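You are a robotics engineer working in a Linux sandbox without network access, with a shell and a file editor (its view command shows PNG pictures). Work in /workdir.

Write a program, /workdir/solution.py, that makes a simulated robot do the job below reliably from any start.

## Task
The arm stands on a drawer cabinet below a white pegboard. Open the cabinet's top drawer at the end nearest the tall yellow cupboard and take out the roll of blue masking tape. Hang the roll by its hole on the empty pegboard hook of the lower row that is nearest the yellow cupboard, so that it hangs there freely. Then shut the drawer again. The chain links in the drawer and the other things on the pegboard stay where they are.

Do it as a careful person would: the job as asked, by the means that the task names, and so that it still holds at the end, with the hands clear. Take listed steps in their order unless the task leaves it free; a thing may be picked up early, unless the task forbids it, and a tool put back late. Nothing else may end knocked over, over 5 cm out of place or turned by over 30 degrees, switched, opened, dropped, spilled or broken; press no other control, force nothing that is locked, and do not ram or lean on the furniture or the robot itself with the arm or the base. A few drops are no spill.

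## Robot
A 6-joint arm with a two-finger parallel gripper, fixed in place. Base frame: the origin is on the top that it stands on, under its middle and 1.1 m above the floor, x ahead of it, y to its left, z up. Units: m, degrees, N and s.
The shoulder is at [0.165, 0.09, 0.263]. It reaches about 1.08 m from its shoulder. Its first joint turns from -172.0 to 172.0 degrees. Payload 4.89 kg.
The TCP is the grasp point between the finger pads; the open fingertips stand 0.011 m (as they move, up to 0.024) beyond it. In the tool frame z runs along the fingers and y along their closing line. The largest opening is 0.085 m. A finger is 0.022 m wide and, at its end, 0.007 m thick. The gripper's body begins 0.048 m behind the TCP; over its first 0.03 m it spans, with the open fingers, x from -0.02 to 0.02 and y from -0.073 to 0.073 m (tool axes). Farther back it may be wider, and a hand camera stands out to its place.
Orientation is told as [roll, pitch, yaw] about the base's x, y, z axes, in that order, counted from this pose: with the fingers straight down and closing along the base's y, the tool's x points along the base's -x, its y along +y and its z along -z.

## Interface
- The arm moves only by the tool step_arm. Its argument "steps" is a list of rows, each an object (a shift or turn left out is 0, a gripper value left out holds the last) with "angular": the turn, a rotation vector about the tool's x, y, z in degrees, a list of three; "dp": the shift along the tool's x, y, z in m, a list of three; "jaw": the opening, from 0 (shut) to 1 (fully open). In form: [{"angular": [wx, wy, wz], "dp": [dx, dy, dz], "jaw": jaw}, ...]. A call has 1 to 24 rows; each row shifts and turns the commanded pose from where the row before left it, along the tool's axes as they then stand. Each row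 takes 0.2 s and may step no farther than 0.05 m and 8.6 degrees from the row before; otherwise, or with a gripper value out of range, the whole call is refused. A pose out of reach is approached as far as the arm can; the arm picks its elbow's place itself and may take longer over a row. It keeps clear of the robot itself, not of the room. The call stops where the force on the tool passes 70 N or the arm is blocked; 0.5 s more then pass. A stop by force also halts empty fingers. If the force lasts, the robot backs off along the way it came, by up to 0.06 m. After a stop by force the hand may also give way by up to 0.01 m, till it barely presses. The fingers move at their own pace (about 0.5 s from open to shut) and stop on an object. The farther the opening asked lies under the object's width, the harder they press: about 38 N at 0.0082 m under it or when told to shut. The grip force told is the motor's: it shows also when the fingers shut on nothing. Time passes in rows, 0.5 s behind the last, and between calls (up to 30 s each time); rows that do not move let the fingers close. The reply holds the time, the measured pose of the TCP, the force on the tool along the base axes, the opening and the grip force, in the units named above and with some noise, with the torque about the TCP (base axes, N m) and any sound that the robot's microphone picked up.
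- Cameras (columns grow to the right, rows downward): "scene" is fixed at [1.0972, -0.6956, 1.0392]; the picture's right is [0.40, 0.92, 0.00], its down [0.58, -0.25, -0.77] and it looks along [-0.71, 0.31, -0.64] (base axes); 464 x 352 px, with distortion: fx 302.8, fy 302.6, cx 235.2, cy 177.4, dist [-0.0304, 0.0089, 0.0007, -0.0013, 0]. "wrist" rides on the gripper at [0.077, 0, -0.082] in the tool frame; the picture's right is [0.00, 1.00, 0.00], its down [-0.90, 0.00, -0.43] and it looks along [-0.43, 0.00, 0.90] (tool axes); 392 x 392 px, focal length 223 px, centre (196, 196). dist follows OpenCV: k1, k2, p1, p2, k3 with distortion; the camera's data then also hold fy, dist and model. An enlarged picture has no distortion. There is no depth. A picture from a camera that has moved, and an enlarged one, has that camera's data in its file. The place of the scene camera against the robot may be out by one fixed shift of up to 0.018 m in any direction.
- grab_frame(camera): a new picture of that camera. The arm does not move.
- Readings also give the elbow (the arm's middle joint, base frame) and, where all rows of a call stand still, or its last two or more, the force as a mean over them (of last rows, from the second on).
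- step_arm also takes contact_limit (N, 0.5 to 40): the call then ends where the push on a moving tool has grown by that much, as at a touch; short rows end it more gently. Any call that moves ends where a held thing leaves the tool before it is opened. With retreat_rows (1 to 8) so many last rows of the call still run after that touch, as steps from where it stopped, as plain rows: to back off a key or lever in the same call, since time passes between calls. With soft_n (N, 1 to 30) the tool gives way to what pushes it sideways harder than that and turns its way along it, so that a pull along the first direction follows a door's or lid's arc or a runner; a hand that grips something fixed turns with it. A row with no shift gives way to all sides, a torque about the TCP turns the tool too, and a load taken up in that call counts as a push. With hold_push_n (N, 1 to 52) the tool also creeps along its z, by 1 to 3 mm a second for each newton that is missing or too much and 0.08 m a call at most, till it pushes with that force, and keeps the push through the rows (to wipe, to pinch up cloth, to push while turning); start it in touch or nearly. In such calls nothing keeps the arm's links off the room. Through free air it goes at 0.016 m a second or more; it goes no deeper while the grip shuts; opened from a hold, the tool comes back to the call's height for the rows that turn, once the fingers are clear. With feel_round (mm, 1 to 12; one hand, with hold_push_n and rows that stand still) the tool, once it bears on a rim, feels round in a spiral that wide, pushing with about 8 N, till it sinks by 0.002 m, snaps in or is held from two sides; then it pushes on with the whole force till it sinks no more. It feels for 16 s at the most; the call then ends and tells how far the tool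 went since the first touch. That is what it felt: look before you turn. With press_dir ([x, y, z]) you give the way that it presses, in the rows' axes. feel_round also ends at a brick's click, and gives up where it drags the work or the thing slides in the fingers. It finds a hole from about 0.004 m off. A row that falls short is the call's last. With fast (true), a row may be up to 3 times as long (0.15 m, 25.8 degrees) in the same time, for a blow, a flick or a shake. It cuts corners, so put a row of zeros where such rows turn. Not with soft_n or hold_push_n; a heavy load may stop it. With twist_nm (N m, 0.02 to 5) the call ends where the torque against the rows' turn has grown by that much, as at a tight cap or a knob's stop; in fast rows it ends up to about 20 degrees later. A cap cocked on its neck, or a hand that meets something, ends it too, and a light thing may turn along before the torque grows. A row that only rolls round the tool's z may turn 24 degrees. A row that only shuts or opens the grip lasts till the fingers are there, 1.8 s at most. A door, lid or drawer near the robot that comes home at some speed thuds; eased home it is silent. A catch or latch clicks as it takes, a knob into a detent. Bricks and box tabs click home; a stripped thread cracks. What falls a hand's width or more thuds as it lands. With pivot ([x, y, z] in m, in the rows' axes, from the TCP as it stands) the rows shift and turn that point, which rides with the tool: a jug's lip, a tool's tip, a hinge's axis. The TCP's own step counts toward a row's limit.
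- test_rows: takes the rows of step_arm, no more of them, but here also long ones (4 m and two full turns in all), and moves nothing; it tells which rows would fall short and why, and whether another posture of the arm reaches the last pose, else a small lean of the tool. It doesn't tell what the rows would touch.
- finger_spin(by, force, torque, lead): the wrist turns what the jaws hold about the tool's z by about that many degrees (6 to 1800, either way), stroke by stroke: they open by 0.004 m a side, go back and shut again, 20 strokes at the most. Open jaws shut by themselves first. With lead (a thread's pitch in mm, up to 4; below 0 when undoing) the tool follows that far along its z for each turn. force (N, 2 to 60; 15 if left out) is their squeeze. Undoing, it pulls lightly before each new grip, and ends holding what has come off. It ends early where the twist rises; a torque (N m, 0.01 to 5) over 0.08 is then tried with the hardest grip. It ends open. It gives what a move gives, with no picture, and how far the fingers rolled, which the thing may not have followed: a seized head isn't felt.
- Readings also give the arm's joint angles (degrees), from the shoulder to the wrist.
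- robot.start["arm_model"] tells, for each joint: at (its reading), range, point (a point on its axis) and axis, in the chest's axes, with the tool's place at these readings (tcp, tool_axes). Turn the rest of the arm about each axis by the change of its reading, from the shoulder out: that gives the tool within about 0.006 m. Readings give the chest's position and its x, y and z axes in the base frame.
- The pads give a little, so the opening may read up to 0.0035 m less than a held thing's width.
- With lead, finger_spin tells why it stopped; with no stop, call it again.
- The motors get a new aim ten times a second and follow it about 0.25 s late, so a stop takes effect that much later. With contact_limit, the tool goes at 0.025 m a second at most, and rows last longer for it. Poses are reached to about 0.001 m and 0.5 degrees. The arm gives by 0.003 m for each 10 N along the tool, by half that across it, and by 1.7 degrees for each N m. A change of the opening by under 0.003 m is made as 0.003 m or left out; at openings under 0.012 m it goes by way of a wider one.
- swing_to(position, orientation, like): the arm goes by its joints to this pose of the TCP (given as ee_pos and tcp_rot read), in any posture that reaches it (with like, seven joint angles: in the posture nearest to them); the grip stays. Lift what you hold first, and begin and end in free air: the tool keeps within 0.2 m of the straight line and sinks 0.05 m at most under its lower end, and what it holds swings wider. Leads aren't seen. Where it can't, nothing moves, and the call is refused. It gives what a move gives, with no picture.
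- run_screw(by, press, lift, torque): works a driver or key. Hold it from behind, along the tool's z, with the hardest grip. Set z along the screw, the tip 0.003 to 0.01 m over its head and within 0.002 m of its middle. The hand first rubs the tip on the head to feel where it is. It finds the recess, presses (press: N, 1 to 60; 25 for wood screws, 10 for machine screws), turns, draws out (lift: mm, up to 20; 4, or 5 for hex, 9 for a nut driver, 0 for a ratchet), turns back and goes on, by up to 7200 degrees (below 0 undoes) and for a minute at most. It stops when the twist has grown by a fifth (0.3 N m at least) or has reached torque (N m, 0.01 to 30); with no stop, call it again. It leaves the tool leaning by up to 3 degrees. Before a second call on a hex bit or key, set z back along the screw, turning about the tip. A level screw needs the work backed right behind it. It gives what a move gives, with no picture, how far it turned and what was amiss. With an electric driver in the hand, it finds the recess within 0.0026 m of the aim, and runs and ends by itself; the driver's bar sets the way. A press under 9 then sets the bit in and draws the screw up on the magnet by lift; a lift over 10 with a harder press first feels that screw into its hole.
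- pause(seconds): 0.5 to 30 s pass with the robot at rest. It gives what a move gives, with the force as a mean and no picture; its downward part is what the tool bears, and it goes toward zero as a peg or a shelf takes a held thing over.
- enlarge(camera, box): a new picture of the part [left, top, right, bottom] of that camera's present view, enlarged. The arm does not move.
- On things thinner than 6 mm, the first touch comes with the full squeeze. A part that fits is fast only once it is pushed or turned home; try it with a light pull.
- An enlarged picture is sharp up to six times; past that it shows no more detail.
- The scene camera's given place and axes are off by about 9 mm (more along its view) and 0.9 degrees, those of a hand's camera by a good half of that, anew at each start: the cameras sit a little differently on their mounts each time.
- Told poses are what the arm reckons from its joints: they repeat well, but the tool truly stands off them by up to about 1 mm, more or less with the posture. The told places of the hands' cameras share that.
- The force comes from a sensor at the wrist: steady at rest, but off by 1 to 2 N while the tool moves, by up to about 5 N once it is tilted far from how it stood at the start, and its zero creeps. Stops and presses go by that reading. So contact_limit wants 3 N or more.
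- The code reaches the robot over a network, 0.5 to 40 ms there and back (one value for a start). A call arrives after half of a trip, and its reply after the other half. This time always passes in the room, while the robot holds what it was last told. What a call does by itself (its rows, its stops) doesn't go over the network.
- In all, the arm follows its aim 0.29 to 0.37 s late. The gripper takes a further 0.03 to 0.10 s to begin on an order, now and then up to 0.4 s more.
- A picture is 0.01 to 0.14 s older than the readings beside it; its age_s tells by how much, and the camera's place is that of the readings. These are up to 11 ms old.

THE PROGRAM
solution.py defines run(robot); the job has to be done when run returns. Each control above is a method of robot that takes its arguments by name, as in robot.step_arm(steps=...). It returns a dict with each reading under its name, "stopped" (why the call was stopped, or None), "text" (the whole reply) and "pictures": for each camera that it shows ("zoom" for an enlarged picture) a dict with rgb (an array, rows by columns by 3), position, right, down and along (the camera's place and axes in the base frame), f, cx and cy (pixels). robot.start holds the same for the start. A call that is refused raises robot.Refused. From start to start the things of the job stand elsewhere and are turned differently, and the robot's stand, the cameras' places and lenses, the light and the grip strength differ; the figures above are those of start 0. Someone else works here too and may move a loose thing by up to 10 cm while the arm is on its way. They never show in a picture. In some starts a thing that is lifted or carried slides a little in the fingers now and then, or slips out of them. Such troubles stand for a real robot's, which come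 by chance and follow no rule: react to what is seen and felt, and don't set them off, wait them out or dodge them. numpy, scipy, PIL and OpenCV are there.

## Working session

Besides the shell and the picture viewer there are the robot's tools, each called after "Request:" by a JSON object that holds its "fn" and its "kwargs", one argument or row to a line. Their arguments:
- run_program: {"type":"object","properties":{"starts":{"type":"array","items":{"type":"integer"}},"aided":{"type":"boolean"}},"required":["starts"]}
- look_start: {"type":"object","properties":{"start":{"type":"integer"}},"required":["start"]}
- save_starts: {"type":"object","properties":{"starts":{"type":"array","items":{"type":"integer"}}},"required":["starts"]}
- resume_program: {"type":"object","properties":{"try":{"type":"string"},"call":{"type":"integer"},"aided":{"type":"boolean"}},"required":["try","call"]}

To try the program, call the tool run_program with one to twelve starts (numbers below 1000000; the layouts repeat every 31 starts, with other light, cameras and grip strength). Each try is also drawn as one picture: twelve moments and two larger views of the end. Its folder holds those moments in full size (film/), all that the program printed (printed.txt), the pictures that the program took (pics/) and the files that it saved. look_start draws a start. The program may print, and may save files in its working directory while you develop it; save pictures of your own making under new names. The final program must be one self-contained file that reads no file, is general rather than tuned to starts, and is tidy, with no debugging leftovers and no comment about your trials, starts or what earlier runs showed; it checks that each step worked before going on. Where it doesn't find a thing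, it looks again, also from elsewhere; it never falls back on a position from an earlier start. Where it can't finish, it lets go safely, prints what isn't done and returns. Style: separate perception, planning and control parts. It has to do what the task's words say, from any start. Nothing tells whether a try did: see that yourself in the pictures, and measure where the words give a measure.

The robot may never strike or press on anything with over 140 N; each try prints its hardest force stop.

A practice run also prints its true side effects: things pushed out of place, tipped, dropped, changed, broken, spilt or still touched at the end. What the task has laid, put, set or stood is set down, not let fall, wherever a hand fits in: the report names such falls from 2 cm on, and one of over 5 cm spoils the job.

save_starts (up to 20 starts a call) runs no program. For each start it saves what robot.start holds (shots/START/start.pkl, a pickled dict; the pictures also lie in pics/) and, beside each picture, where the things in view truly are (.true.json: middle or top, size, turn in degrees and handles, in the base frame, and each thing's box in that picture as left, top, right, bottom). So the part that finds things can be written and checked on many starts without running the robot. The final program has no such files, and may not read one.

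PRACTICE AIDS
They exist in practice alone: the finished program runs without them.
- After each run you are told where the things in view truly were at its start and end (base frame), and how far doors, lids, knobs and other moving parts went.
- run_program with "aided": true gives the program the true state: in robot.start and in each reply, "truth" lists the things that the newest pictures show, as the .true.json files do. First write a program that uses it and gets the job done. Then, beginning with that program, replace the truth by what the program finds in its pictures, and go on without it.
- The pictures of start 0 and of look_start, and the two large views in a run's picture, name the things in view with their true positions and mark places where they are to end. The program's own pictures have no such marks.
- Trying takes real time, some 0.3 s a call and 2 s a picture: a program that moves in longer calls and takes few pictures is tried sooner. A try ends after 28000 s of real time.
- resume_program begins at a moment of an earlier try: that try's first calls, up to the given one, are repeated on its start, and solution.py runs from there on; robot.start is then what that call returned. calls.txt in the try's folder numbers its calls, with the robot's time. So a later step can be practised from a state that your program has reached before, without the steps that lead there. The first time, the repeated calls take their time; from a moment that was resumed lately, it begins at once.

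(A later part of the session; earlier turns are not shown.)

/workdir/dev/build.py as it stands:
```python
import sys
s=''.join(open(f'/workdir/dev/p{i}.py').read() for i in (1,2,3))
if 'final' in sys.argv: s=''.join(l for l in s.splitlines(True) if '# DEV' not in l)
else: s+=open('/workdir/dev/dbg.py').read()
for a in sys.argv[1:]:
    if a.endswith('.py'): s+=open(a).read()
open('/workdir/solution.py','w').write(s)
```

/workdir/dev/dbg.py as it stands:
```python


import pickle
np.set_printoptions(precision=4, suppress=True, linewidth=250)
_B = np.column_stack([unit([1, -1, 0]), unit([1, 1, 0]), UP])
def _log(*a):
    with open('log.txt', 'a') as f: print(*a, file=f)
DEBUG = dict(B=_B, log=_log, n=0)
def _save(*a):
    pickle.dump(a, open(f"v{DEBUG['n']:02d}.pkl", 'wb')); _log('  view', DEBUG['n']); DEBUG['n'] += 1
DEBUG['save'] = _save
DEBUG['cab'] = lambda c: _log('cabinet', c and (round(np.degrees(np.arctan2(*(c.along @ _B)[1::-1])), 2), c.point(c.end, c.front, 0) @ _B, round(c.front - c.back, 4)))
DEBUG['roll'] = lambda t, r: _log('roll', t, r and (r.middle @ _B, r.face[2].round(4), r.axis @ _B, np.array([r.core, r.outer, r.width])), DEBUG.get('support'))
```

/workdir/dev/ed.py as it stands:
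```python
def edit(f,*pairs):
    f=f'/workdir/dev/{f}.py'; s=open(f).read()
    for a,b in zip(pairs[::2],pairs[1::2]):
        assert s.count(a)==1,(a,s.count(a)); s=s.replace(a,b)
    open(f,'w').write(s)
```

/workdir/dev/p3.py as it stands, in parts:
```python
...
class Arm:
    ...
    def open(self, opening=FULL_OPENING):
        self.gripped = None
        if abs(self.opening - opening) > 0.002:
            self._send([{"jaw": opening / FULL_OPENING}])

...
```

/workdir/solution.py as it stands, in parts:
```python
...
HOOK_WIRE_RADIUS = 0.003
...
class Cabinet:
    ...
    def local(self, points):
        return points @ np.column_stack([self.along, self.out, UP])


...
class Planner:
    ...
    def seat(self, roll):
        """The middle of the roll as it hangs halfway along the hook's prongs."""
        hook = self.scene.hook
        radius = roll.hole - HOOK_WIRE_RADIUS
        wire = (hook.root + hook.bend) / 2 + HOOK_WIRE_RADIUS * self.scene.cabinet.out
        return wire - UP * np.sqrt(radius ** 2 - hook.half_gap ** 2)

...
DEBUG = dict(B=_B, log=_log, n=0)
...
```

Request:
{"fn": "run_program", "kwargs": {
  "starts": [300,301,302,303,304,305,306,307,308,309,310,311]
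}}

```text
start 300: the program ran to its end; ended at 169 s after 112 calls; force stops 0; side effects: none; picture: runs/016_start300/film.png
truly, at the start (base frame, m): sixth left heavy drawer middle [0.437, -0.426, -0.099], slid to 0.0 (shut 0.0, open 0.35); bottom left tool board hook top [0.266, -0.75, 0.622], turned 135.0 degrees; duct tape middle [0.087, -0.57, 0.585], turned -56.0 degrees; adjustable spanner middle [0.126, -0.637, 0.727], turned 50.0 degrees
truly, at the end (base frame, m): sixth left heavy drawer middle [0.437, -0.426, -0.099], slid to -0.0 (shut 0.0, open 0.35); masking tape middle [0.263, -0.754, 0.586], turned -39.0 degrees; bottom left tool board hook top [0.266, -0.75, 0.622], turned 135.0 degrees
truly, parts that move: sixth left heavy drawer slides from 0 (shut) to 350 (open) mm: 0 at the start, 0 to 323 on the way, -0 at the end; fifth left heavy drawer slides from 0 (shut) to 350 (open) mm: 0 at the start, 0 to 0 on the way, 0 at the end; fourth left heavy drawer slides from 0 (shut) to 350 (open) mm: 0 at the start, 0 to 0 on the way, 0 at the end
The roll hangs on the hook and the drawer is shut.

start 301: the program ran to its end; ended at 176 s after 111 calls; force stops 0; side effects: none; picture: runs/016_start301/film.png
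truly, at the start (base frame, m): sixth left heavy drawer middle [0.437, -0.497, -0.099], slid to 0.0 (shut 0.0, open 0.35); bottom left tool board hook top [0.266, -0.821, 0.622], turned 135.0 degrees; duct tape middle [0.087, -0.641, 0.585], turned -56.0 degrees; adjustable spanner middle [0.126, -0.708, 0.727], turned 50.0 degrees; pipe wrench middle [-0.135, -0.431, 0.665], turned 64.0 degrees
truly, at the end (base frame, m): sixth left heavy drawer middle [0.437, -0.497, -0.099], slid to 0.0 (shut 0.0, open 0.35); masking tape middle [0.265, -0.823, 0.586], turned -38.0 degrees; bottom left tool board hook top [0.266, -0.821, 0.622], turned 135.0 degrees
truly, parts that move: sixth left heavy drawer slides from 0 (shut) to 350 (open) mm: 0 at the start, 0 to 321.9 on the way, 0 at the end; fifth left heavy drawer slides from 0 (shut) to 350 (open) mm: 0 at the start, 0 to 0 on the way, 0 at the end; fourth left heavy drawer slides from 0 (shut) to 350 (open) mm: 0 at the start, 0 to 0 on the way, 0 at the end
The roll hangs on the hook and the drawer is shut.

start 302: the program ran to its end; ended at 175 s after 111 calls; force stops 0; side effects: none; picture: runs/016_start302/film.png
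truly, at the start (base frame, m): sixth left heavy drawer middle [0.472, -0.462, -0.099], slid to 0.0 (shut 0.0, open 0.35); bottom left tool board hook top [0.301, -0.785, 0.622], turned 135.0 degrees
truly, at the end (base frame, m): sixth left heavy drawer middle [0.472, -0.462, -0.099], slid to -0.0 (shut 0.0, open 0.35); masking tape middle [0.298, -0.789, 0.586], turned -39.0 degrees; bottom left tool board hook top [0.301, -0.785, 0.622], turned 135.0 degrees
truly, parts that move: sixth left heavy drawer slides from 0 (shut) to 350 (open) mm: 0 at the start, 0 to 322.5 on the way, -0 at the end; fifth left heavy drawer slides from 0 (shut) to 350 (open) mm: 0 at the start, 0 to 0 on the way, 0 at the end; fourth left heavy drawer slides from 0 (shut) to 350 (open) mm: 0 at the start, 0 to 0 on the way, 0 at the end
The roll hangs on the hook and the drawer is shut.

start 303: the program ran to its end; ended at 170 s after 111 calls; force stops 0; side effects: none; picture: runs/016_start303/film.png
truly, at the start (base frame, m): sixth left heavy drawer middle [0.437, -0.426, -0.099], slid to 0.0 (shut 0.0, open 0.35); bottom left tool board hook top [0.266, -0.75, 0.622], turned 135.0 degrees
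truly, at the end (base frame, m): sixth left heavy drawer middle [0.437, -0.426, -0.099], slid to -0.0 (shut 0.0, open 0.35); masking tape middle [0.262, -0.752, 0.586], turned -42.0 degrees; bottom left tool board hook top [0.266, -0.75, 0.622], turned 135.0 degrees
truly, parts that move: sixth left heavy drawer slides from 0 (shut) to 350 (open) mm: 0 at the start, 0 to 323.1 on the way, -0 at the end; fifth left heavy drawer slides from 0 (shut) to 350 (open) mm: 0 at the start, 0 to 0 on the way, 0 at the end; fourth left heavy drawer slides from 0 (shut) to 350 (open) mm: 0 at the start, 0 to 0 on the way, 0 at the end
The roll hangs on the hook and the drawer is shut.

start 304: the program ran to its end; ended at 175 s after 111 calls; force stops 0; side effects: none; picture: runs/016_start304/film.png
truly, at the start (base frame, m): sixth left heavy drawer middle [0.436, -0.497, -0.099], slid to 0.0 (shut 0.0, open 0.35); bottom left tool board hook top [0.266, -0.821, 0.622], turned 135.0 degrees
truly, at the end (base frame, m): sixth left heavy drawer middle [0.436, -0.497, -0.099], slid to -0.0 (shut 0.0, open 0.35); masking tape middle [0.264, -0.823, 0.586], turned -35.0 degrees; bottom left tool board hook top [0.266, -0.821, 0.622], turned 135.0 degrees
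truly, parts that move: sixth left heavy drawer slides from 0 (shut) to 350 (open) mm: 0 at the start, 0 to 322.6 on the way, -0 at the end; fifth left heavy drawer slides from 0 (shut) to 350 (open) mm: 0 at the start, 0 to 0 on the way, 0 at the end; fourth left heavy drawer slides from 0 (shut) to 350 (open) mm: 0 at the start, 0 to 0 on the way, 0 at the end
The roll hangs on the hook and the drawer is shut.

start 305: the program ran to its end; ended at 166 s after 111 calls; force stops 0; side effects: none; picture: runs/016_start305/film.png
truly, at the start (base frame, m): sixth left heavy drawer middle [0.472, -0.462, -0.099], slid to 0.0 (shut 0.0, open 0.35); bottom left tool board hook top [0.301, -0.785, 0.622], turned 135.0 degrees
truly, at the end (base frame, m): sixth left heavy drawer middle [0.472, -0.462, -0.099], slid to -0.0 (shut 0.0, open 0.35); masking tape middle [0.297, -0.788, 0.585], turned -42.0 degrees; bottom left tool board hook top [0.301, -0.785, 0.622], turned 135.0 degrees
truly, parts that move: sixth left heavy drawer slides from 0 (shut) to 350 (open) mm: 0 at the start, 0 to 322.2 on the way, -0 at the end; fifth left heavy drawer slides from 0 (shut) to 350 (open) mm: 0 at the start, 0 to 0 on the way, 0 at the end; fourth left heavy drawer slides from 0 (shut) to 350 (open) mm: 0 at the start, 0 to 0 on the way, 0 at the end
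The roll hangs on the hook and the drawer is shut.

start 306: the program ran to its end; ended at 170 s after 112 calls; force stops 0; side effects: none; picture: runs/016_start306/film.png
truly, at the start (base frame, m): sixth left heavy drawer middle [0.437, -0.497, -0.099], slid to 0.0 (shut 0.0, open 0.35); bottom left tool board hook top [0.266, -0.821, 0.622], turned 135.0 degrees; duct tape middle [0.087, -0.641, 0.585], turned -56.0 degrees; pipe wrench middle [-0.135, -0.431, 0.665], turned 64.0 degrees; adjustable spanner middle [0.126, -0.708, 0.727], turned 50.0 degrees
truly, at the end (base frame, m): sixth left heavy drawer middle [0.437, -0.497, -0.099], slid to -0.0 (shut 0.0, open 0.35); masking tape middle [0.264, -0.824, 0.586], turned -37.0 degrees; bottom left tool board hook top [0.266, -0.821, 0.622], turned 135.0 degrees
truly, parts that move: sixth left heavy drawer slides from 0 (shut) to 350 (open) mm: 0 at the start, 0 to 323.1 on the way, -0 at the end; fifth left heavy drawer slides from 0 (shut) to 350 (open) mm: 0 at the start, 0 to 0 on the way, 0 at the end; fourth left heavy drawer slides from 0 (shut) to 350 (open) mm: 0 at the start, 0 to 0 on the way, 0 at the end
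The roll hangs on the hook and the drawer is shut.

start 307: the program ran to its end; ended at 169 s after 111 calls; force stops 0; side effects: none; picture: runs/016_start307/film.png
truly, at the start (base frame, m): sixth left heavy drawer middle [0.472, -0.462, -0.099], slid to 0.0 (shut 0.0, open 0.35); bottom left tool board hook top [0.301, -0.785, 0.622], turned 135.0 degrees
truly, at the end (base frame, m): sixth left heavy drawer middle [0.472, -0.462, -0.099], slid to 0.0 (shut 0.0, open 0.35); masking tape middle [0.299, -0.789, 0.587], turned -39.0 degrees; bottom left tool board hook top [0.301, -0.785, 0.622], turned 135.0 degrees
truly, parts that move: sixth left heavy drawer slides from 0 (shut) to 350 (open) mm: 0 at the start, 0 to 322.8 on the way, 0 at the end; fifth left heavy drawer slides from 0 (shut) to 350 (open) mm: 0 at the start, 0 to 0 on the way, 0 at the end; fourth left heavy drawer slides from 0 (shut) to 350 (open) mm: 0 at the start, 0 to 0 on the way, 0 at the end
The roll hangs on the hook and the drawer is shut.

start 308: the program ran to its end; ended at 170 s after 111 calls; force stops 0; side effects: none; picture: runs/016_start308/film.png
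truly, at the start (base frame, m): sixth left heavy drawer middle [0.472, -0.462, -0.099], slid to 0.0 (shut 0.0, open 0.35); bottom left tool board hook top [0.301, -0.785, 0.622], turned 135.0 degrees; duct tape middle [0.122, -0.605, 0.585], turned -56.0 degrees
truly, at the end (base frame, m): sixth left heavy drawer middle [0.472, -0.462, -0.099], slid to -0.0 (shut 0.0, open 0.35); masking tape middle [0.299, -0.786, 0.586], turned -34.0 degrees; bottom left tool board hook top [0.301, -0.785, 0.622], turned 135.0 degrees
truly, parts that move: sixth left heavy drawer slides from 0 (shut) to 350 (open) mm: 0 at the start, 0 to 322.6 on the way, -0 at the end; fifth left heavy drawer slides from 0 (shut) to 350 (open) mm: 0 at the start, 0 to 0 on the way, 0 at the end; fourth left heavy drawer slides from 0 (shut) to 350 (open) mm: 0 at the start, 0 to 0 on the way, 0 at the end
The roll hangs on the hook and the drawer is shut.

start 309: the program ran to its end; ended at 176 s after 111 calls; force stops 0; side effects: none; picture: runs/016_start309/film.png
truly, at the start (base frame, m): sixth left heavy drawer middle [0.472, -0.462, -0.099], slid to 0.0 (shut 0.0, open 0.35); bottom left tool board hook top [0.301, -0.785, 0.622], turned 135.0 degrees
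truly, at the end (base frame, m): sixth left heavy drawer middle [0.472, -0.462, -0.099], slid to -0.0 (shut 0.0, open 0.35); masking tape middle [0.299, -0.789, 0.586], turned -38.0 degrees; bottom left tool board hook top [0.301, -0.785, 0.622], turned 135.0 degrees
truly, parts that move: sixth left heavy drawer slides from 0 (shut) to 350 (open) mm: 0 at the start, 0 to 323.1 on the way, -0 at the end; fifth left heavy drawer slides from 0 (shut) to 350 (open) mm: 0 at the start, 0 to 0 on the way, 0 at the end; fourth left heavy drawer slides from 0 (shut) to 350 (open) mm: 0 at the start, 0 to 0 on the way, 0 at the end
The roll hangs on the hook and the drawer is shut.

start 310: the program ran to its end; ended at 165 s after 112 calls; force stops 0; side effects: none; picture: runs/016_start310/film.png
truly, at the start (base frame, m): sixth left heavy drawer middle [0.437, -0.426, -0.099], slid to 0.0 (shut 0.0, open 0.35); bottom left tool board hook top [0.266, -0.75, 0.622], turned 135.0 degrees; duct tape middle [0.087, -0.57, 0.585], turned -56.0 degrees; adjustable spanner middle [0.126, -0.637, 0.727], turned 50.0 degrees; pipe wrench middle [-0.136, -0.36, 0.665], turned 64.0 degrees
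truly, at the end (base frame, m): sixth left heavy drawer middle [0.437, -0.426, -0.099], slid to -0.0 (shut 0.0, open 0.35); masking tape middle [0.257, -0.757, 0.585], turned -32.0 degrees; bottom left tool board hook top [0.266, -0.75, 0.622], turned 135.0 degrees
truly, parts that move: sixth left heavy drawer slides from 0 (shut) to 350 (open) mm: 0 at the start, 0 to 322 on the way, -0 at the end; fifth left heavy drawer slides from 0 (shut) to 350 (open) mm: 0 at the start, 0 to 0 on the way, 0 at the end; fourth left heavy drawer slides from 0 (shut) to 350 (open) mm: 0 at the start, 0 to 0 on the way, 0 at the end
The roll hangs on the hook and the drawer is shut.

start 311: the program ran to its end; ended at 173 s after 111 calls; force stops 0; side effects: none; picture: runs/016_start311/film.png
truly, at the start (base frame, m): sixth left heavy drawer middle [0.436, -0.497, -0.099], slid to 0.0 (shut 0.0, open 0.35); bottom left tool board hook top [0.266, -0.821, 0.622], turned 135.0 degrees
truly, at the end (base frame, m): sixth left heavy drawer middle [0.436, -0.497, -0.099], slid to -0.0 (shut 0.0, open 0.35); masking tape middle [0.262, -0.825, 0.585], turned -36.0 degrees; bottom left tool board hook top [0.266, -0.821, 0.622], turned 135.0 degrees
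truly, parts that move: sixth left heavy drawer slides from 0 (shut) to 350 (open) mm: 0 at the start, 0 to 322.5 on the way, -0 at the end; fifth left heavy drawer slides from 0 (shut) to 350 (open) mm: 0 at the start, 0 to 0 on the way, 0 at the end; fourth left heavy drawer slides from 0 (shut) to 350 (open) mm: 0 at the start, 0 to 0 on the way, 0 at the end
The roll hangs on the hook and the drawer is shut.
```

```bash
cd /workdir && cat > tmp/sm4.py <<'E'
import glob,re,sys,numpy as np
np.set_printoptions(precision=1,suppress=True,linewidth=220)
num=lambda l:np.array([float(x) for x in re.findall(r'-?\d+\.?\d*(?:e-?\d+)?',re.sub(r'np.float\d\d','',l))])
for d in sorted(sum((glob.glob(f'runs/{p}_*') for p in sys.argv[1].split(',')),[])):
    L=open(d+'/log.txt').read().split('\n')
    hk=num([l for l in L if l.startswith('hook [')][-1]); board=-0.376 if hk[1]>-0.4 else -0.4265
    held=[num(l) for l in L if l.startswith('roll held (')]; hg=num([l for l in L if l.startswith('roll hanging (')][-1])
    ih=[num(l) for l in L if 'in hand' in l]
    b=num([l for l in L if l.startswith('borne')][-1])
    print(d[5:],'root %.1f bend %.1f held %.1f hung %.1f'%tuple(1000*(x-board) for x in (hk[1],hk[4],held[-1][1],hg[1])),'z held %.1f hung %.1f'%(held[-1][2]*1000,hg[2]*1000),'axis',np.degrees(held[-1][[4,6]]),'inhand z %.1f'%(ih[-1][2]*1000),'size',hg[7:9]*1000,'dz %.1f'%(b[-1]*1000), 'ov',hk[-2:]*100)
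E
python3 tmp/sm4.py 016,011
```

```text
011_start100 root 0.6 bend 48.1 held 27.4 hung 26.2 z held 586.5 hung 585.3 axis [-0.3 -0.1] inhand z 2.7 size [41.5 55.8] dz 1.4 ov [93.8 90. ]
011_start105 root -1.4 bend 50.1 held 27.6 hung 20.1 z held 588.1 hung 584.0 axis [-3.4 -0.2] inhand z 2.3 size [41.9 56.2] dz 4.0 ov [90.9 91.1]
011_start200 root -0.8 bend 51.2 held 25.9 hung 22.9 z held 588.7 hung 585.5 axis [-2.8 -1.1] inhand z 6.8 size [41.7 55.8] dz 3.5 ov [92.  90.2]
011_start201 root -1.2 bend 51.8 held 28.6 hung 28.1 z held 585.4 hung 584.5 axis [-3.3  0.3] inhand z 1.7 size [41.7 56.3] dz 1.3 ov [92.5 90.2]
011_start202 root 1.2 bend 49.2 held 28.8 hung 28.3 z held 586.4 hung 584.9 axis [-0.3  0.1] inhand z 3.4 size [41.9 56. ] dz -0.1 ov [92.3 92. ]
011_start203 root 0.7 bend 48.7 held 27.8 hung 26.8 z held 586.8 hung 585.7 axis [-3.7 -0.1] inhand z 2.2 size [42.  56.1] dz 2.1 ov [92.6 88.8]
011_start204 root 1.6 bend 49.1 held 29.2 hung 27.7 z held 587.2 hung 586.1 axis [-2.9  0.7] inhand z 5.0 size [41.9 56.1] dz 1.3 ov [92.  90.8]
011_start205 root 1.7 bend 48.7 held 28.2 hung 28.3 z held 586.0 hung 585.1 axis [-0.4 -0.2] inhand z 2.1 size [41.5 55.9] dz 0.9 ov [92.5 89.5]
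011_start206 root 1.3 bend 49.8 held 28.4 hung 29.1 z held 587.1 hung 586.5 axis [-3.2  0. ] inhand z 1.9 size [41.4 55.9] dz 0.2 ov [91.5 89.8]
011_start207 root 0.1 bend 47.6 held 25.3 hung 29.1 z held 587.4 hung 586.0 axis [-1.7 -2.7] inhand z 5.3 size [41.4 55.6] dz 1.3 ov [94.2 90.6]
011_start208 root 1.0 bend 52.5 held 29.8 hung 30.8 z held 586.6 hung 585.7 axis [ 0.2 -0.3] inhand z 1.9 size [41.4 55.8] dz -0.4 ov [91.5 90.4]
011_start209 root 0.4 bend 52.9 held 28.4 hung 31.1 z held 586.9 hung 585.5 axis [-2.8 -1.4] inhand z 3.8 size [41.5 55.6] dz 1.8 ov [91.3 90.6]
016_start300 root 0.5 bend 48.5 held 26.8 hung 26.3 z held 587.0 hung 586.5 axis [-3.6 -0.5] inhand z 2.0 size [41.8 56.1] dz 1.2 ov [91.6 89.2]
016_start301 root 1.9 bend 50.4 held 27.5 hung 28.9 z held 587.2 hung 584.9 axis [-2.1 -2.9] inhand z 4.6 size [41.9 56.1] dz 0.4 ov [91.7 92.6]
016_start302 root 0.1 bend 47.6 held 27.0 hung 27.3 z held 587.0 hung 586.3 axis [-3.1  0.1] inhand z 1.6 size [41.6 55.8] dz 1.2 ov [93.  90.6]
016_start303 root 0.3 bend 48.3 held 27.4 hung 29.2 z held 587.2 hung 586.0 axis [-3.  0.] inhand z 2.5 size [41.1 55.8] dz 0.9 ov [91.8 90.3]
016_start304 root 1.7 bend 49.7 held 29.2 hung 28.4 z held 586.7 hung 585.4 axis [-1.1 -0.1] inhand z 1.9 size [42.  56.2] dz 1.4 ov [93.4 89.8]
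016_start305 root 1.8 bend 47.8 held 26.9 hung 27.9 z held 586.5 hung 585.4 axis [-3.2 -0.1] inhand z 2.8 size [41.5 55.9] dz 0.8 ov [95.3 87. ]
016_start306 root 0.6 bend 47.6 held 27.6 hung 28.0 z held 587.0 hung 585.5 axis [-0.4  0.2] inhand z 3.7 size [41.4 55.8] dz 0.5 ov [93.4 88.1]
016_start307 root 1.2 bend 47.7 held 27.8 hung 27.5 z held 587.2 hung 585.7 axis [-3.3 -0.2] inhand z 2.4 size [41.8 56.1] dz 3.1 ov [93.4 87.6]
016_start308 root -0.2 bend 51.8 held 26.9 hung 28.3 z held 587.7 hung 586.0 axis [-3.1 -1.4] inhand z 2.6 size [41.8 56. ] dz 1.0 ov [92.  90.4]
016_start309 root 1.5 bend 49.0 held 27.9 hung 28.2 z held 587.2 hung 586.1 axis [-4.6 -0.3] inhand z 5.0 size [41.6 55.8] dz -0.1 ov [92.4 90.3]
016_start310 root -1.4 bend 48.6 held 27.4 hung 21.5 z held 587.1 hung 585.8 axis [-3.2 -0.1] inhand z -0.0 size [41.8 56.1] dz 0.3 ov [92.1 90.5]
016_start311 root 0.0 bend 48.5 held 26.9 hung 27.7 z held 585.5 hung 584.9 axis [-0.1 -0.3] inhand z 1.4 size [41.6 56. ] dz 1.3 ov [92.8 91. ]
```

```bash
cd /workdir && python3 - <<'E'
exec(open('dev/ed.py').read())
edit('p2','"""The middle of the roll as it hangs halfway along the hook\'s prongs."""','"""The middle of the roll as it hangs on the prongs, clear of their plate and their tips."""',
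'wire = (hook.root + hook.bend) / 2 + HOOK_WIRE_RADIUS * self.scene.cabinet.out','wire = hook.root + 0.62 * (hook.bend - hook.root)')
edit('p3','''        hook = self.scene.hook
        along, out, up = self.scene.cabinet.local(roll.middle''','''        hook = self.scene.hook
        along, out, up = self.scene.cabinet.local(roll.middle''')
E
python3 dev/build.py final; awk 'length>100{print FNR": "$0}' solution.py; grep -c "DEBUG\|DEV\|truth\|open(f\|pickle" solution.py; sed -n '/^# Control/,$p' solution.py
```

```text
0
# Control
# ---------------------------------------------------------------------------------------------

class Arm:
    """The robot's calls, with its latest readings."""

    def __init__(self, robot):
        self.robot = robot
        self.mount = None
        self.gripped = None     # the width of what the fingers are shut on
        self._read(robot.start)

    def _read(self, reply):
        self.position, self.rotation = self.pose = pose_of(reply)
        self.joints = np.array(reply["joint angles"])[Kinematics.JOINTS]
        self.force = np.array(reply["contact_force"])
        self.opening = reply["grip_width"]

    def _send(self, rows, **options):
        """Run rows and tell whether a touch ended them."""
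        for first in range(0, len(rows), MAX_ROWS):
            reply = self.robot.step_arm(steps=rows[first:first + MAX_ROWS], **options)
            self._read(reply)
            if self.gripped and self.opening < self.gripped / 2:
                self.gripped = None
                raise Slipped("the fingers lost their hold")
            if "out of reach" in reply["text"]:
                raise Failure("the arm fell short of its goal")
            if reply["stopped"]:
                if "contact_limit" not in options:
                    raise Failure(f"the arm was stopped: {reply['stopped']}")
                return True
        return False

    def _rows(self, poses, step):
        rows = []
        for start, end in zip([self.pose, *poses], poses):
            count = rows_needed(start, end, step)
            shift, angle = (end[0] - start[0]) / count, turn_between(start[1], end[1]) / count
            for done in range(count):
                axes = start[1] @ Rotation.from_rotvec(done * angle, degrees=True).as_matrix()
                rows.append({"dp": (shift @ axes).tolist(), "angular": angle.tolist()})
        return rows

    def can_follow(self, poses):
        """Whether the robot finds a path in reach and clear of itself."""
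        samples = poses[::-1][::1 + len(poses) // MAX_ROWS][::-1]
        return "fall short" not in self.robot.test_rows(steps=self._rows(samples, np.inf))["text"]

    def follow(self, poses, step=FREE_STEP, **options):
        """Go through poses in straight lines and tell whether a touch ended the move."""
        return self._send(self._rows(poses, step), **options)

    def arrive(self, poses):
        """Go through poses in free air and settle on the last."""
        self.follow(poses)
        for _ in range(2):
            if rows_needed(self.pose, poses[-1], FREE_STEP) > 1:
                break
            self.follow(poses[-1:])
            if rows_needed(self.pose, poses[-1], 0.005) == 1:
                return
        raise Failure("the arm fell short of its goal")

    def shift(self, offset, step=0.015, **options):
        return self.follow([(self.position + offset, self.rotation)], step, **options)

    def feel(self, offset, force=4, step=0.003):
        """Shift gently until a touch, and tell whether there was one."""
        return self.shift(offset, step, contact_limit=force)

    def back_off(self, distance):
        self.shift(-distance * self.rotation[:, 2])

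    def open(self, opening=FULL_OPENING):
        self.gripped = None
        if abs(self.opening - opening) > 0.002:
            self._send([{"jaw": opening / FULL_OPENING}])

    def grip(self, width, **options):
        """Shut the fingers and tell whether they hold something about that wide."""
        self._send([{"jaw": 0.0}, {}, {}], **options)
        self.gripped = self.opening if abs(self.opening - width) < 0.4 * width else None
        return self.gripped is not None

    def picture(self, half_angle=None):
        """The hand camera's view; with half_angle (a tangent), its middle enlarged."""
        if half_angle is None:
            picture = self.robot.grab_frame(camera="wrist")["pictures"]["wrist"]
        else:
            whole = self.robot.start["pictures"]["wrist"]
            box = [round(whole[centre] + side * half_angle * whole["f"])
                   for side in (-1, 1) for centre in ("cx", "cy")]
            picture = self.robot.enlarge(camera="wrist", box=box)["pictures"]["zoom"]
        return View(picture, self.pose, self.opening, self.mount)


class Job:
    """The steps of the job. Each checks its own result and raises Failure if it has none."""

    def __init__(self, robot):
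        self.arm = Arm(robot)
        self.scene = Scene()
        self.planner = Planner(robot.start, self.scene)
        self.roll = Roll(np.zeros(3), UP)
        self.roll_sized = False

    def go(self, pose):
        """Take the shortest free route to a pose that the robot accepts."""
        for route in self.planner.routes(self.arm.joints, pose, self.arm.opening):
            if self.arm.can_follow(route):
                self.arm.arrive(route)
                return
        raise Failure("the arm has no free path")

    def look(self, target, offset, up, half_width=None):
        """A view of a target from an offset; offset and up are in the cabinet's axes."""
        cabinet = self.scene.cabinet
        self.go(self.planner.viewpoint(target + cabinet.point(*offset), target, cabinet.point(*up)))
        self.arm.open()
        return self.arm.picture(half_width and half_width / np.linalg.norm(offset))

    # -- The cabinet and the pegboard

    def survey(self):
        """Find the cabinet, draw the hand away from the pegboard, and measure both."""
        cabinet = self.scene.cabinet = self.first_sight()
        behind = cabinet.front - 0.12 - self.arm.position @ cabinet.out
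        if behind > 0:
            self.arm.shift(behind * cabinet.out, 0.025)
        self.measure_worktop()
        self.scene.hook = self.locate_hook()

    def first_sight(self):
        """The worktop roughly: from where the hand is, turning it on the spot if need be."""
        views = []
        position, rotation = self.arm.pose
        for angle in (0, -45, 45, 90):
            if angle:
                self.arm.follow([(position, turn(UP, angle) @ rotation)], 0.02, contact_limit=5)
            views.append(self.arm.picture())
            bearing = cupboard_bearing(views)
            cabinet = bearing is not None and find_cabinet(views, bearing)
            if cabinet:
                return cabinet
        raise Failure("the cabinet's end by the yellow cupboard was not found")

    def measure_worktop(self):
        """See the worktop from several sides, to calibrate the camera and to measure its edges."""
        sights = [((0, 0.22, 0.5), (0, -1, 0)), ((0, 0.02, 0.42), (-1, 0, 0)),
                  ((0, 0.15, 0.28), (0, 1, 0)), ((-0.08, 0.05, 0.42), (1, 0.3, 0)),
                  ((0.1, 0.1, 0.3), (1, 1, 0)), ((-0.1, 0.1, 0.35), (-1, 1, 0))]
        scene, views = self.scene, []
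        for offset, up in sights:
            middle = scene.cabinet.point(scene.cabinet.end - 0.25, scene.cabinet.front - 0.2, 0)
            views.append(self.look(middle, offset, up))
            if len(views) >= 4:
                self.arm.mount = calibrate_mount(views, scene.cabinet)
            measured = find_cabinet([view.remounted(self.arm.mount) for view in views],
                                    scene.cabinet.along, whole=len(views) >= 4)
            scene.cabinet = measured or scene.cabinet
            if measured and self.arm.mount is not None:
                return
        if not measured:
            raise Failure("the worktop's edges were not found")

    def locate_hook(self):
        """Pick the hook out in wide views of the board, then measure it in enlarged ones."""
        cabinet = self.scene.cabinet
        sideways = (1, 0, 0)
        for inset, height, distance in ((0.25, 0.6, 0.34), (0.2, 0.65, 0.28), (0.3, 0.5, 0.36),
                                        (0.35, 0.7, 0.36)):
            middle = cabinet.point(cabinet.end - inset, cabinet.back, height)
            views = [self.look(middle, (along, distance, up), sideways)
                     for along, up in ((-0.1, 0.2), (-0.03, 0.06))]
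            board = find_board(views, cabinet)
            if board is None:
                continue
            cabinet.back = board
            foot = find_empty_hook(views, cabinet)
            if foot is None:
                continue
            views = [self.look(foot + 0.03 * cabinet.out, offset, sideways, 0.06) for offset in
                     ((0, 0.23, 0.02), (-inset / 2, 0.23, 0), (-0.04, 0.22, height - 0.4))]
            hook = fit_hook(views, cabinet, foot)
            if hook:
                return hook
        raise Failure("no empty hook was found in the pegboard's lower row")

    # -- The drawer

    def locate_handle(self, travels):
        """The middle of the bar, sought with the drawer open by about each of the travels."""
        sights = [(-0.1, 0.2, 0.15), (-0.1, 0.1, 0.22), (-0.07, 0.19, 0.22), (-0.07, 0.22, 0.12)]
        cabinet = self.scene.cabinet
        for travel in travels:
            if travel:
                _, out, up = cabinet.local(self.scene.handle)
                outs = out + np.arange(max(travel - 0.05, -0.01), travel + 0.05, 0.002)
                ups = up + np.arange(-0.008, 0.008, 0.002)
            else:
                outs = cabinet.front + np.arange(0.015, 0.07, 0.002)
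                ups = np.arange(0.01 - DRAWER_DEPTH, -0.03, 0.002)
            middle = cabinet.point(cabinet.end - 0.26, outs.mean(), -DRAWER_DEPTH / 2)
            views = []
            for offset in sights:
                views.append(self.look(middle, offset, (-1, 0, 0)))
                bar = find_handle(views[-2:], cabinet, outs, ups) if len(views) > 1 else None
                if bar is not None:
                    return bar
        raise Failure("the drawer's handle was not found")

    def take_handle(self):
        """Put the fingers on the bar and tell whether they hold it."""
        arm = self.arm
        arm.open(HANDLE_OPENING)
        self.go(self.planner.handle_grasp())
        blocked = arm.feel(STANDOFF * arm.rotation[:, 2], force=6, step=0.005)
        return not blocked and arm.grip(2 * HANDLE_RADIUS, soft_n=4)

    def slide_to(self, travel, step, **options):
        """Move the held drawer along its runners."""
        arm, scene = self.arm, self.scene
        before = arm.position
        try:
            arm.shift((travel - scene.travel) * scene.cabinet.out, step, **options)
        finally:
            scene.travel += (arm.position - before) @ scene.cabinet.out

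    def work_drawer(self, stroke):
        """Take the handle, make a stroke and let go, until the stroke has worked."""
        scene = self.scene
        for _ in range(3):
            before = scene.travel
            try:
                done = self.take_handle() and stroke()
            except Slipped:
                done = False
            self.arm.open(HANDLE_OPENING)
            self.arm.back_off(STANDOFF)
            if done:
                return
            places = 1 + round(abs(scene.travel - before) / 0.06)
            bar = self.locate_handle(np.linspace(scene.travel, before, places))
            scene.travel = (bar - scene.handle) @ scene.cabinet.out
            scene.travel *= scene.travel > 0.01
            scene.handle = bar - scene.travel * scene.cabinet.out
        raise Failure("the drawer did not move all the way")

    def open_drawer(self):
        """Pull the drawer out by more than half of the cabinet's depth."""
        scene = self.scene
        scene.handle = self.locate_handle([0])
        wanted = 0.6 * (scene.cabinet.front - scene.cabinet.back)

        def pull():
            if not scene.travel:
                scene.handle = self.arm.position
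                self.slide_to(0.04, 0.004)
            self.slide_to(wanted, 0.005, soft_n=5, contact_limit=25)
            return scene.travel > 0.8 * wanted

        self.work_drawer(pull)

    def shut_drawer(self):
        """Ease the drawer back to where it was, until its stop is felt, and clear the hand."""
        arm, scene = self.arm, self.scene

        def push():
            scene.travel = (arm.position - scene.handle) @ scene.cabinet.out
            if scene.travel > 0.04:
                self.slide_to(0.04, 0.005, soft_n=5, contact_limit=25)
            for beyond in (0.002, 0.005, 0.009):
                if scene.travel > 0.05:
                    break
                self.slide_to(-beyond, 0.002, contact_limit=35)
                if scene.travel < 0.0015 and arm.force @ scene.cabinet.out > 5:
                    return True
            return False

        self.work_drawer(push)
        self.go(self.planner.resting_pose())

    # -- The roll

    def locate_roll(self):
        """The roll and a view of it, in the open drawer or else on the worktop."""
        cabinet = self.scene.cabinet
        along, front = self.scene.handle @ cabinet.along, cabinet.front
        drawer = (2 * along - cabinet.end, front - 0.05, front + self.scene.travel, -DRAWER_DEPTH)
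        worktop = (FOOT_RADIUS, cabinet.back, front, 0)
        for offset, (side, rear, fore, floor) in product(
                ((0, 0.06, 0.45), (-0.1, 0.12, 0.38), (0.08, 0.0, 0.36)), (drawer, worktop)):
            target = cabinet.point(along, 0.3 * rear + 0.7 * fore, floor)
            view = self.look(target, offset, (0, -1, 0))
            middles = cabinet.point(*np.meshgrid(np.arange(side, cabinet.end, 0.006),
                                                 np.arange(rear, fore, 0.006), floor + 0.02))
            roll = find_roll(view, self.roll, middles.reshape(-1, 3), leaning(UP, (30, 60, 90)))
            if roll:
                return roll, view
        raise Failure("the roll was not found in the drawer or on the worktop")

    def see_roll(self, expected, spread, leans):
        """The roll in a new picture, at most spread from where it is expected; and that view."""
        view = self.arm.picture()
        return find_roll_near(view, expected, spread, leans), view

    def hover_over_roll(self):
        """Line the open fingers up with the roll's wall, following it if it is moved."""
        roll, view = self.locate_roll()
        self.arm.open(roll.wall + ROLL_PLAY)
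        for _ in range(4):
            position, rotation = self.planner.roll_grasp(roll, view)
            self.go((position - STANDOFF * rotation[:, 2], rotation))
            seen, near_view = self.see_roll(roll, 0.12, (20,))
            if not seen:
                return None
            shown = view.project(np.array([seen.face, roll.face])) / view.scale(roll.face)
            if np.linalg.norm(shown[0] - shown[1]) < 0.004:
                self.roll = fit_roll([view, near_view], seen, sizes=not self.roll_sized) or seen
                self.roll_sized = True
                return wall_grasp(self.roll, rotation[:, 1])
            roll, view = seen, near_view
        return None

    def pick_roll(self):
        """Take the roll by its wall, as deep as the floor under it allows, and lift it clear."""
        arm = self.arm
        grasp = self.hover_over_roll()
        if not grasp:
            raise Failure("the roll was lost from sight")
        (position, rotation), roll = grasp, self.roll
        way, reach = rotation[:, 2], fingertip_reach(arm.opening)
        arm.arrive([(position - (reach + 0.025) * way, rotation)])
        arm.feel((0.025 + roll.width + 0.003) * way)
        depth = (arm.position - position) @ way + reach
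        if depth > 0.6 * roll.width:
            arm.back_off(fingertip_reach(roll.wall) - reach + 0.002)
            seen, _ = self.see_roll(roll, 0.02, ())
            if seen and np.linalg.norm(seen.face - roll.face) < 0.008 and arm.grip(roll.wall):
                self.scene.held = seen.seen_from(*arm.pose)
                arm.follow(self.planner.lifting_path(arm.pose), 0.0125)
                return
        arm.open(roll.wall + ROLL_PLAY)
        arm.back_off(STANDOFF)
        raise Failure("the fingers did not get round the roll's wall")

    def measure_held(self):
        """See how the roll sits in the fingers now; gives the roll in the base frame."""
        for _ in range(2):
            roll, _ = self.see_roll(self.scene.held.placed(*self.arm.pose), 0.04, (15, 30))
            if roll:
                self.scene.held = roll.seen_from(*self.arm.pose)
                return roll
        raise Failure("the roll was not made out in the fingers")

    def hang_roll(self):
        """Pass the held roll over the hook, lower it until the hook bears it, and let go."""
        arm, planner, out = self.arm, self.planner, self.scene.cabinet.out
        self.measure_held()
        for _ in range(3):
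            planned = self.scene.held
            ready, threaded = planner.threading_poses()
            self.go(ready)
            self.measure_held()
            if self.scene.held.is_like(planned):
                break
        try:
            if arm.follow([threaded], 0.005, contact_limit=4):
                raise Failure("the roll met something on its way over the hook")
            roll = self.measure_held()
            rest = planner.seat(roll) + roll.hole * UP - roll.top_of_hole
            if degrees_between(roll.axis, out) > 15 or arm.feel(rest * (1, 1, 0)):
                raise Failure("the roll does not stand square on the hook")
            borne = arm.feel((rest[2] - 0.008) * UP, force=3, step=0.002)
            if not (borne and self.is_on_hook(self.measure_held())):
                raise Failure("the roll did not come to rest on the hook")
            self.release_roll(0.7 * ROLL_PLAY)
        finally:
            self.leave_hook(threaded, ready)

    def leave_hook(self, threaded, ready):
        """Draw the hand back from the board, first lifting the roll if it is still held."""
        arm = self.arm
        if arm.gripped:
            arm.feel((threaded[0][2] - arm.position[2]) * UP, force=8)
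        arm.follow([(np.r_[ready[0][:2], arm.position[2]], ready[1])], 0.005, contact_limit=8)

    def release_roll(self, play):
        self.arm.open(self.arm.opening + play)
        self.scene.held = None

    def lay_roll_down(self):
        """Set the held roll down on the worktop."""
        self.go(self.planner.laying_pose(0.04))
        if not self.arm.feel(-0.06 * UP):
            raise Failure("the roll did not meet the worktop")
        self.release_roll(ROLL_PLAY)
        self.arm.back_off(STANDOFF)

    def is_on_hook(self, roll):
        """Whether a roll stands upright on the straight part of the prongs."""
        hook = self.scene.hook
        along, out, up = self.scene.cabinet.local(roll.middle - self.planner.seat(roll))
        return (abs(along) < 0.015 and abs(up) < 0.008
                and abs(out) < np.linalg.norm(hook.bend - hook.root) / 2
                and degrees_between(roll.axis, self.scene.cabinet.out) < 20)

    def roll_hangs(self):
        """Whether the roll is seen hanging on the hook."""
        hanging = replace(self.roll, axis=self.scene.cabinet.out)
        hanging.face = self.planner.seat(hanging) + hanging.axis * hanging.width / 2
        for offset in ((-0.03, 0.23, 0.03), (-0.08, 0.22, 0.1)):
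            view = self.look(hanging.face, offset, (1, 0, 0))
            roll = fit_roll([view], hanging) or fit_roll([view], hanging, sizes=True)
            if roll and self.is_on_hook(roll):
                return True
        return False

    def move_roll(self):
        """Get the roll from where it lies onto the hook, taking it up anew after a mishap."""
        for _ in range(6):
            try:
                if self.scene.held:
                    self.lay_roll_down()
                self.pick_roll()
                self.hang_roll()
            except Failure as mishap:
                print(f"Setback: {mishap}.")
                if not self.arm.gripped:
                    self.scene.held = None
            near_hook = np.linalg.norm(self.arm.position - self.scene.hook.tip) < 0.2
            if near_hook and not self.scene.held and self.roll_hangs():
                return
        raise Failure("the roll is not on the hook")

    def let_go(self):
        """Leave the hand empty and clear of everything."""
        if self.scene.held:
            self.lay_roll_down()
        elif self.arm.gripped:
            self.arm.open(HANDLE_OPENING)
            self.arm.back_off(STANDOFF)
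        if self.scene.cabinet:
            self.go(self.planner.resting_pose())


def run(robot):
    """Do the steps in their order; if one fails for any reason, let go and tell what is left."""
    job = Job(robot)
    steps = [("find the cabinet and the hook", job.survey), ("open the drawer", job.open_drawer),
             ("hang the roll on the hook", job.move_roll), ("shut the drawer", job.shut_drawer)]
    for done, (_, step) in enumerate(steps):
        try:
            step()
        except Exception as reason:
            print(f"Not done: {', '.join(name for name, _ in steps[done:])} ({reason}).")
            try:
                job.let_go()
            except (Failure, robot.Refused) as hindrance:
                print(f"The hand could not get clear ({hindrance}).")
            return
    print("The roll hangs on the hook and the drawer is shut.")
```

```bash
cd /workdir && python3 - <<'E'
import glob,re,numpy as np
P=[];C=[];G=[]
for f in sorted(glob.glob('runs/0[01]*/log.txt')):
    L=open(f).read().split('\n')
    F=lambda l:[float(x) for x in re.search(r'F \[(.*?)\]',l).group(1).split()]
    p=[F(l)[1] for l in L if "'soft_n': 5" in l]; c=[F(l)[1] for l in L if "'contact_limit': 35" in l]
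    if p and c: P.append((min(p),max(p))); C.append(max(c)); G.append(max(float(re.search(r' w \S+ (\S+)',l).group(1)) for l in L if "'soft_n': 5" in l))
P=np.array(P); print(len(P)); print('pull',np.percentile(P[:,0],[0,10,50,90,100])); print('push',np.percentile(P[:,1],[0,10,50,90,100])); print('home',np.percentile(C,[0,10,50,90,100])); print('grip',min(G),max(G))
E
grep -h -i -o "sound[^']*" runs/01[016]_*/log.txt | sort | uniq -c
```

```text
77
pull [-6.2  -5.28 -4.5  -3.46 -1.3 ]
push [3.   3.86 4.6  5.7  8.2 ]
home [ 5.7   7.32 10.   13.78 16.8 ]
grip 23.0 44.6
```

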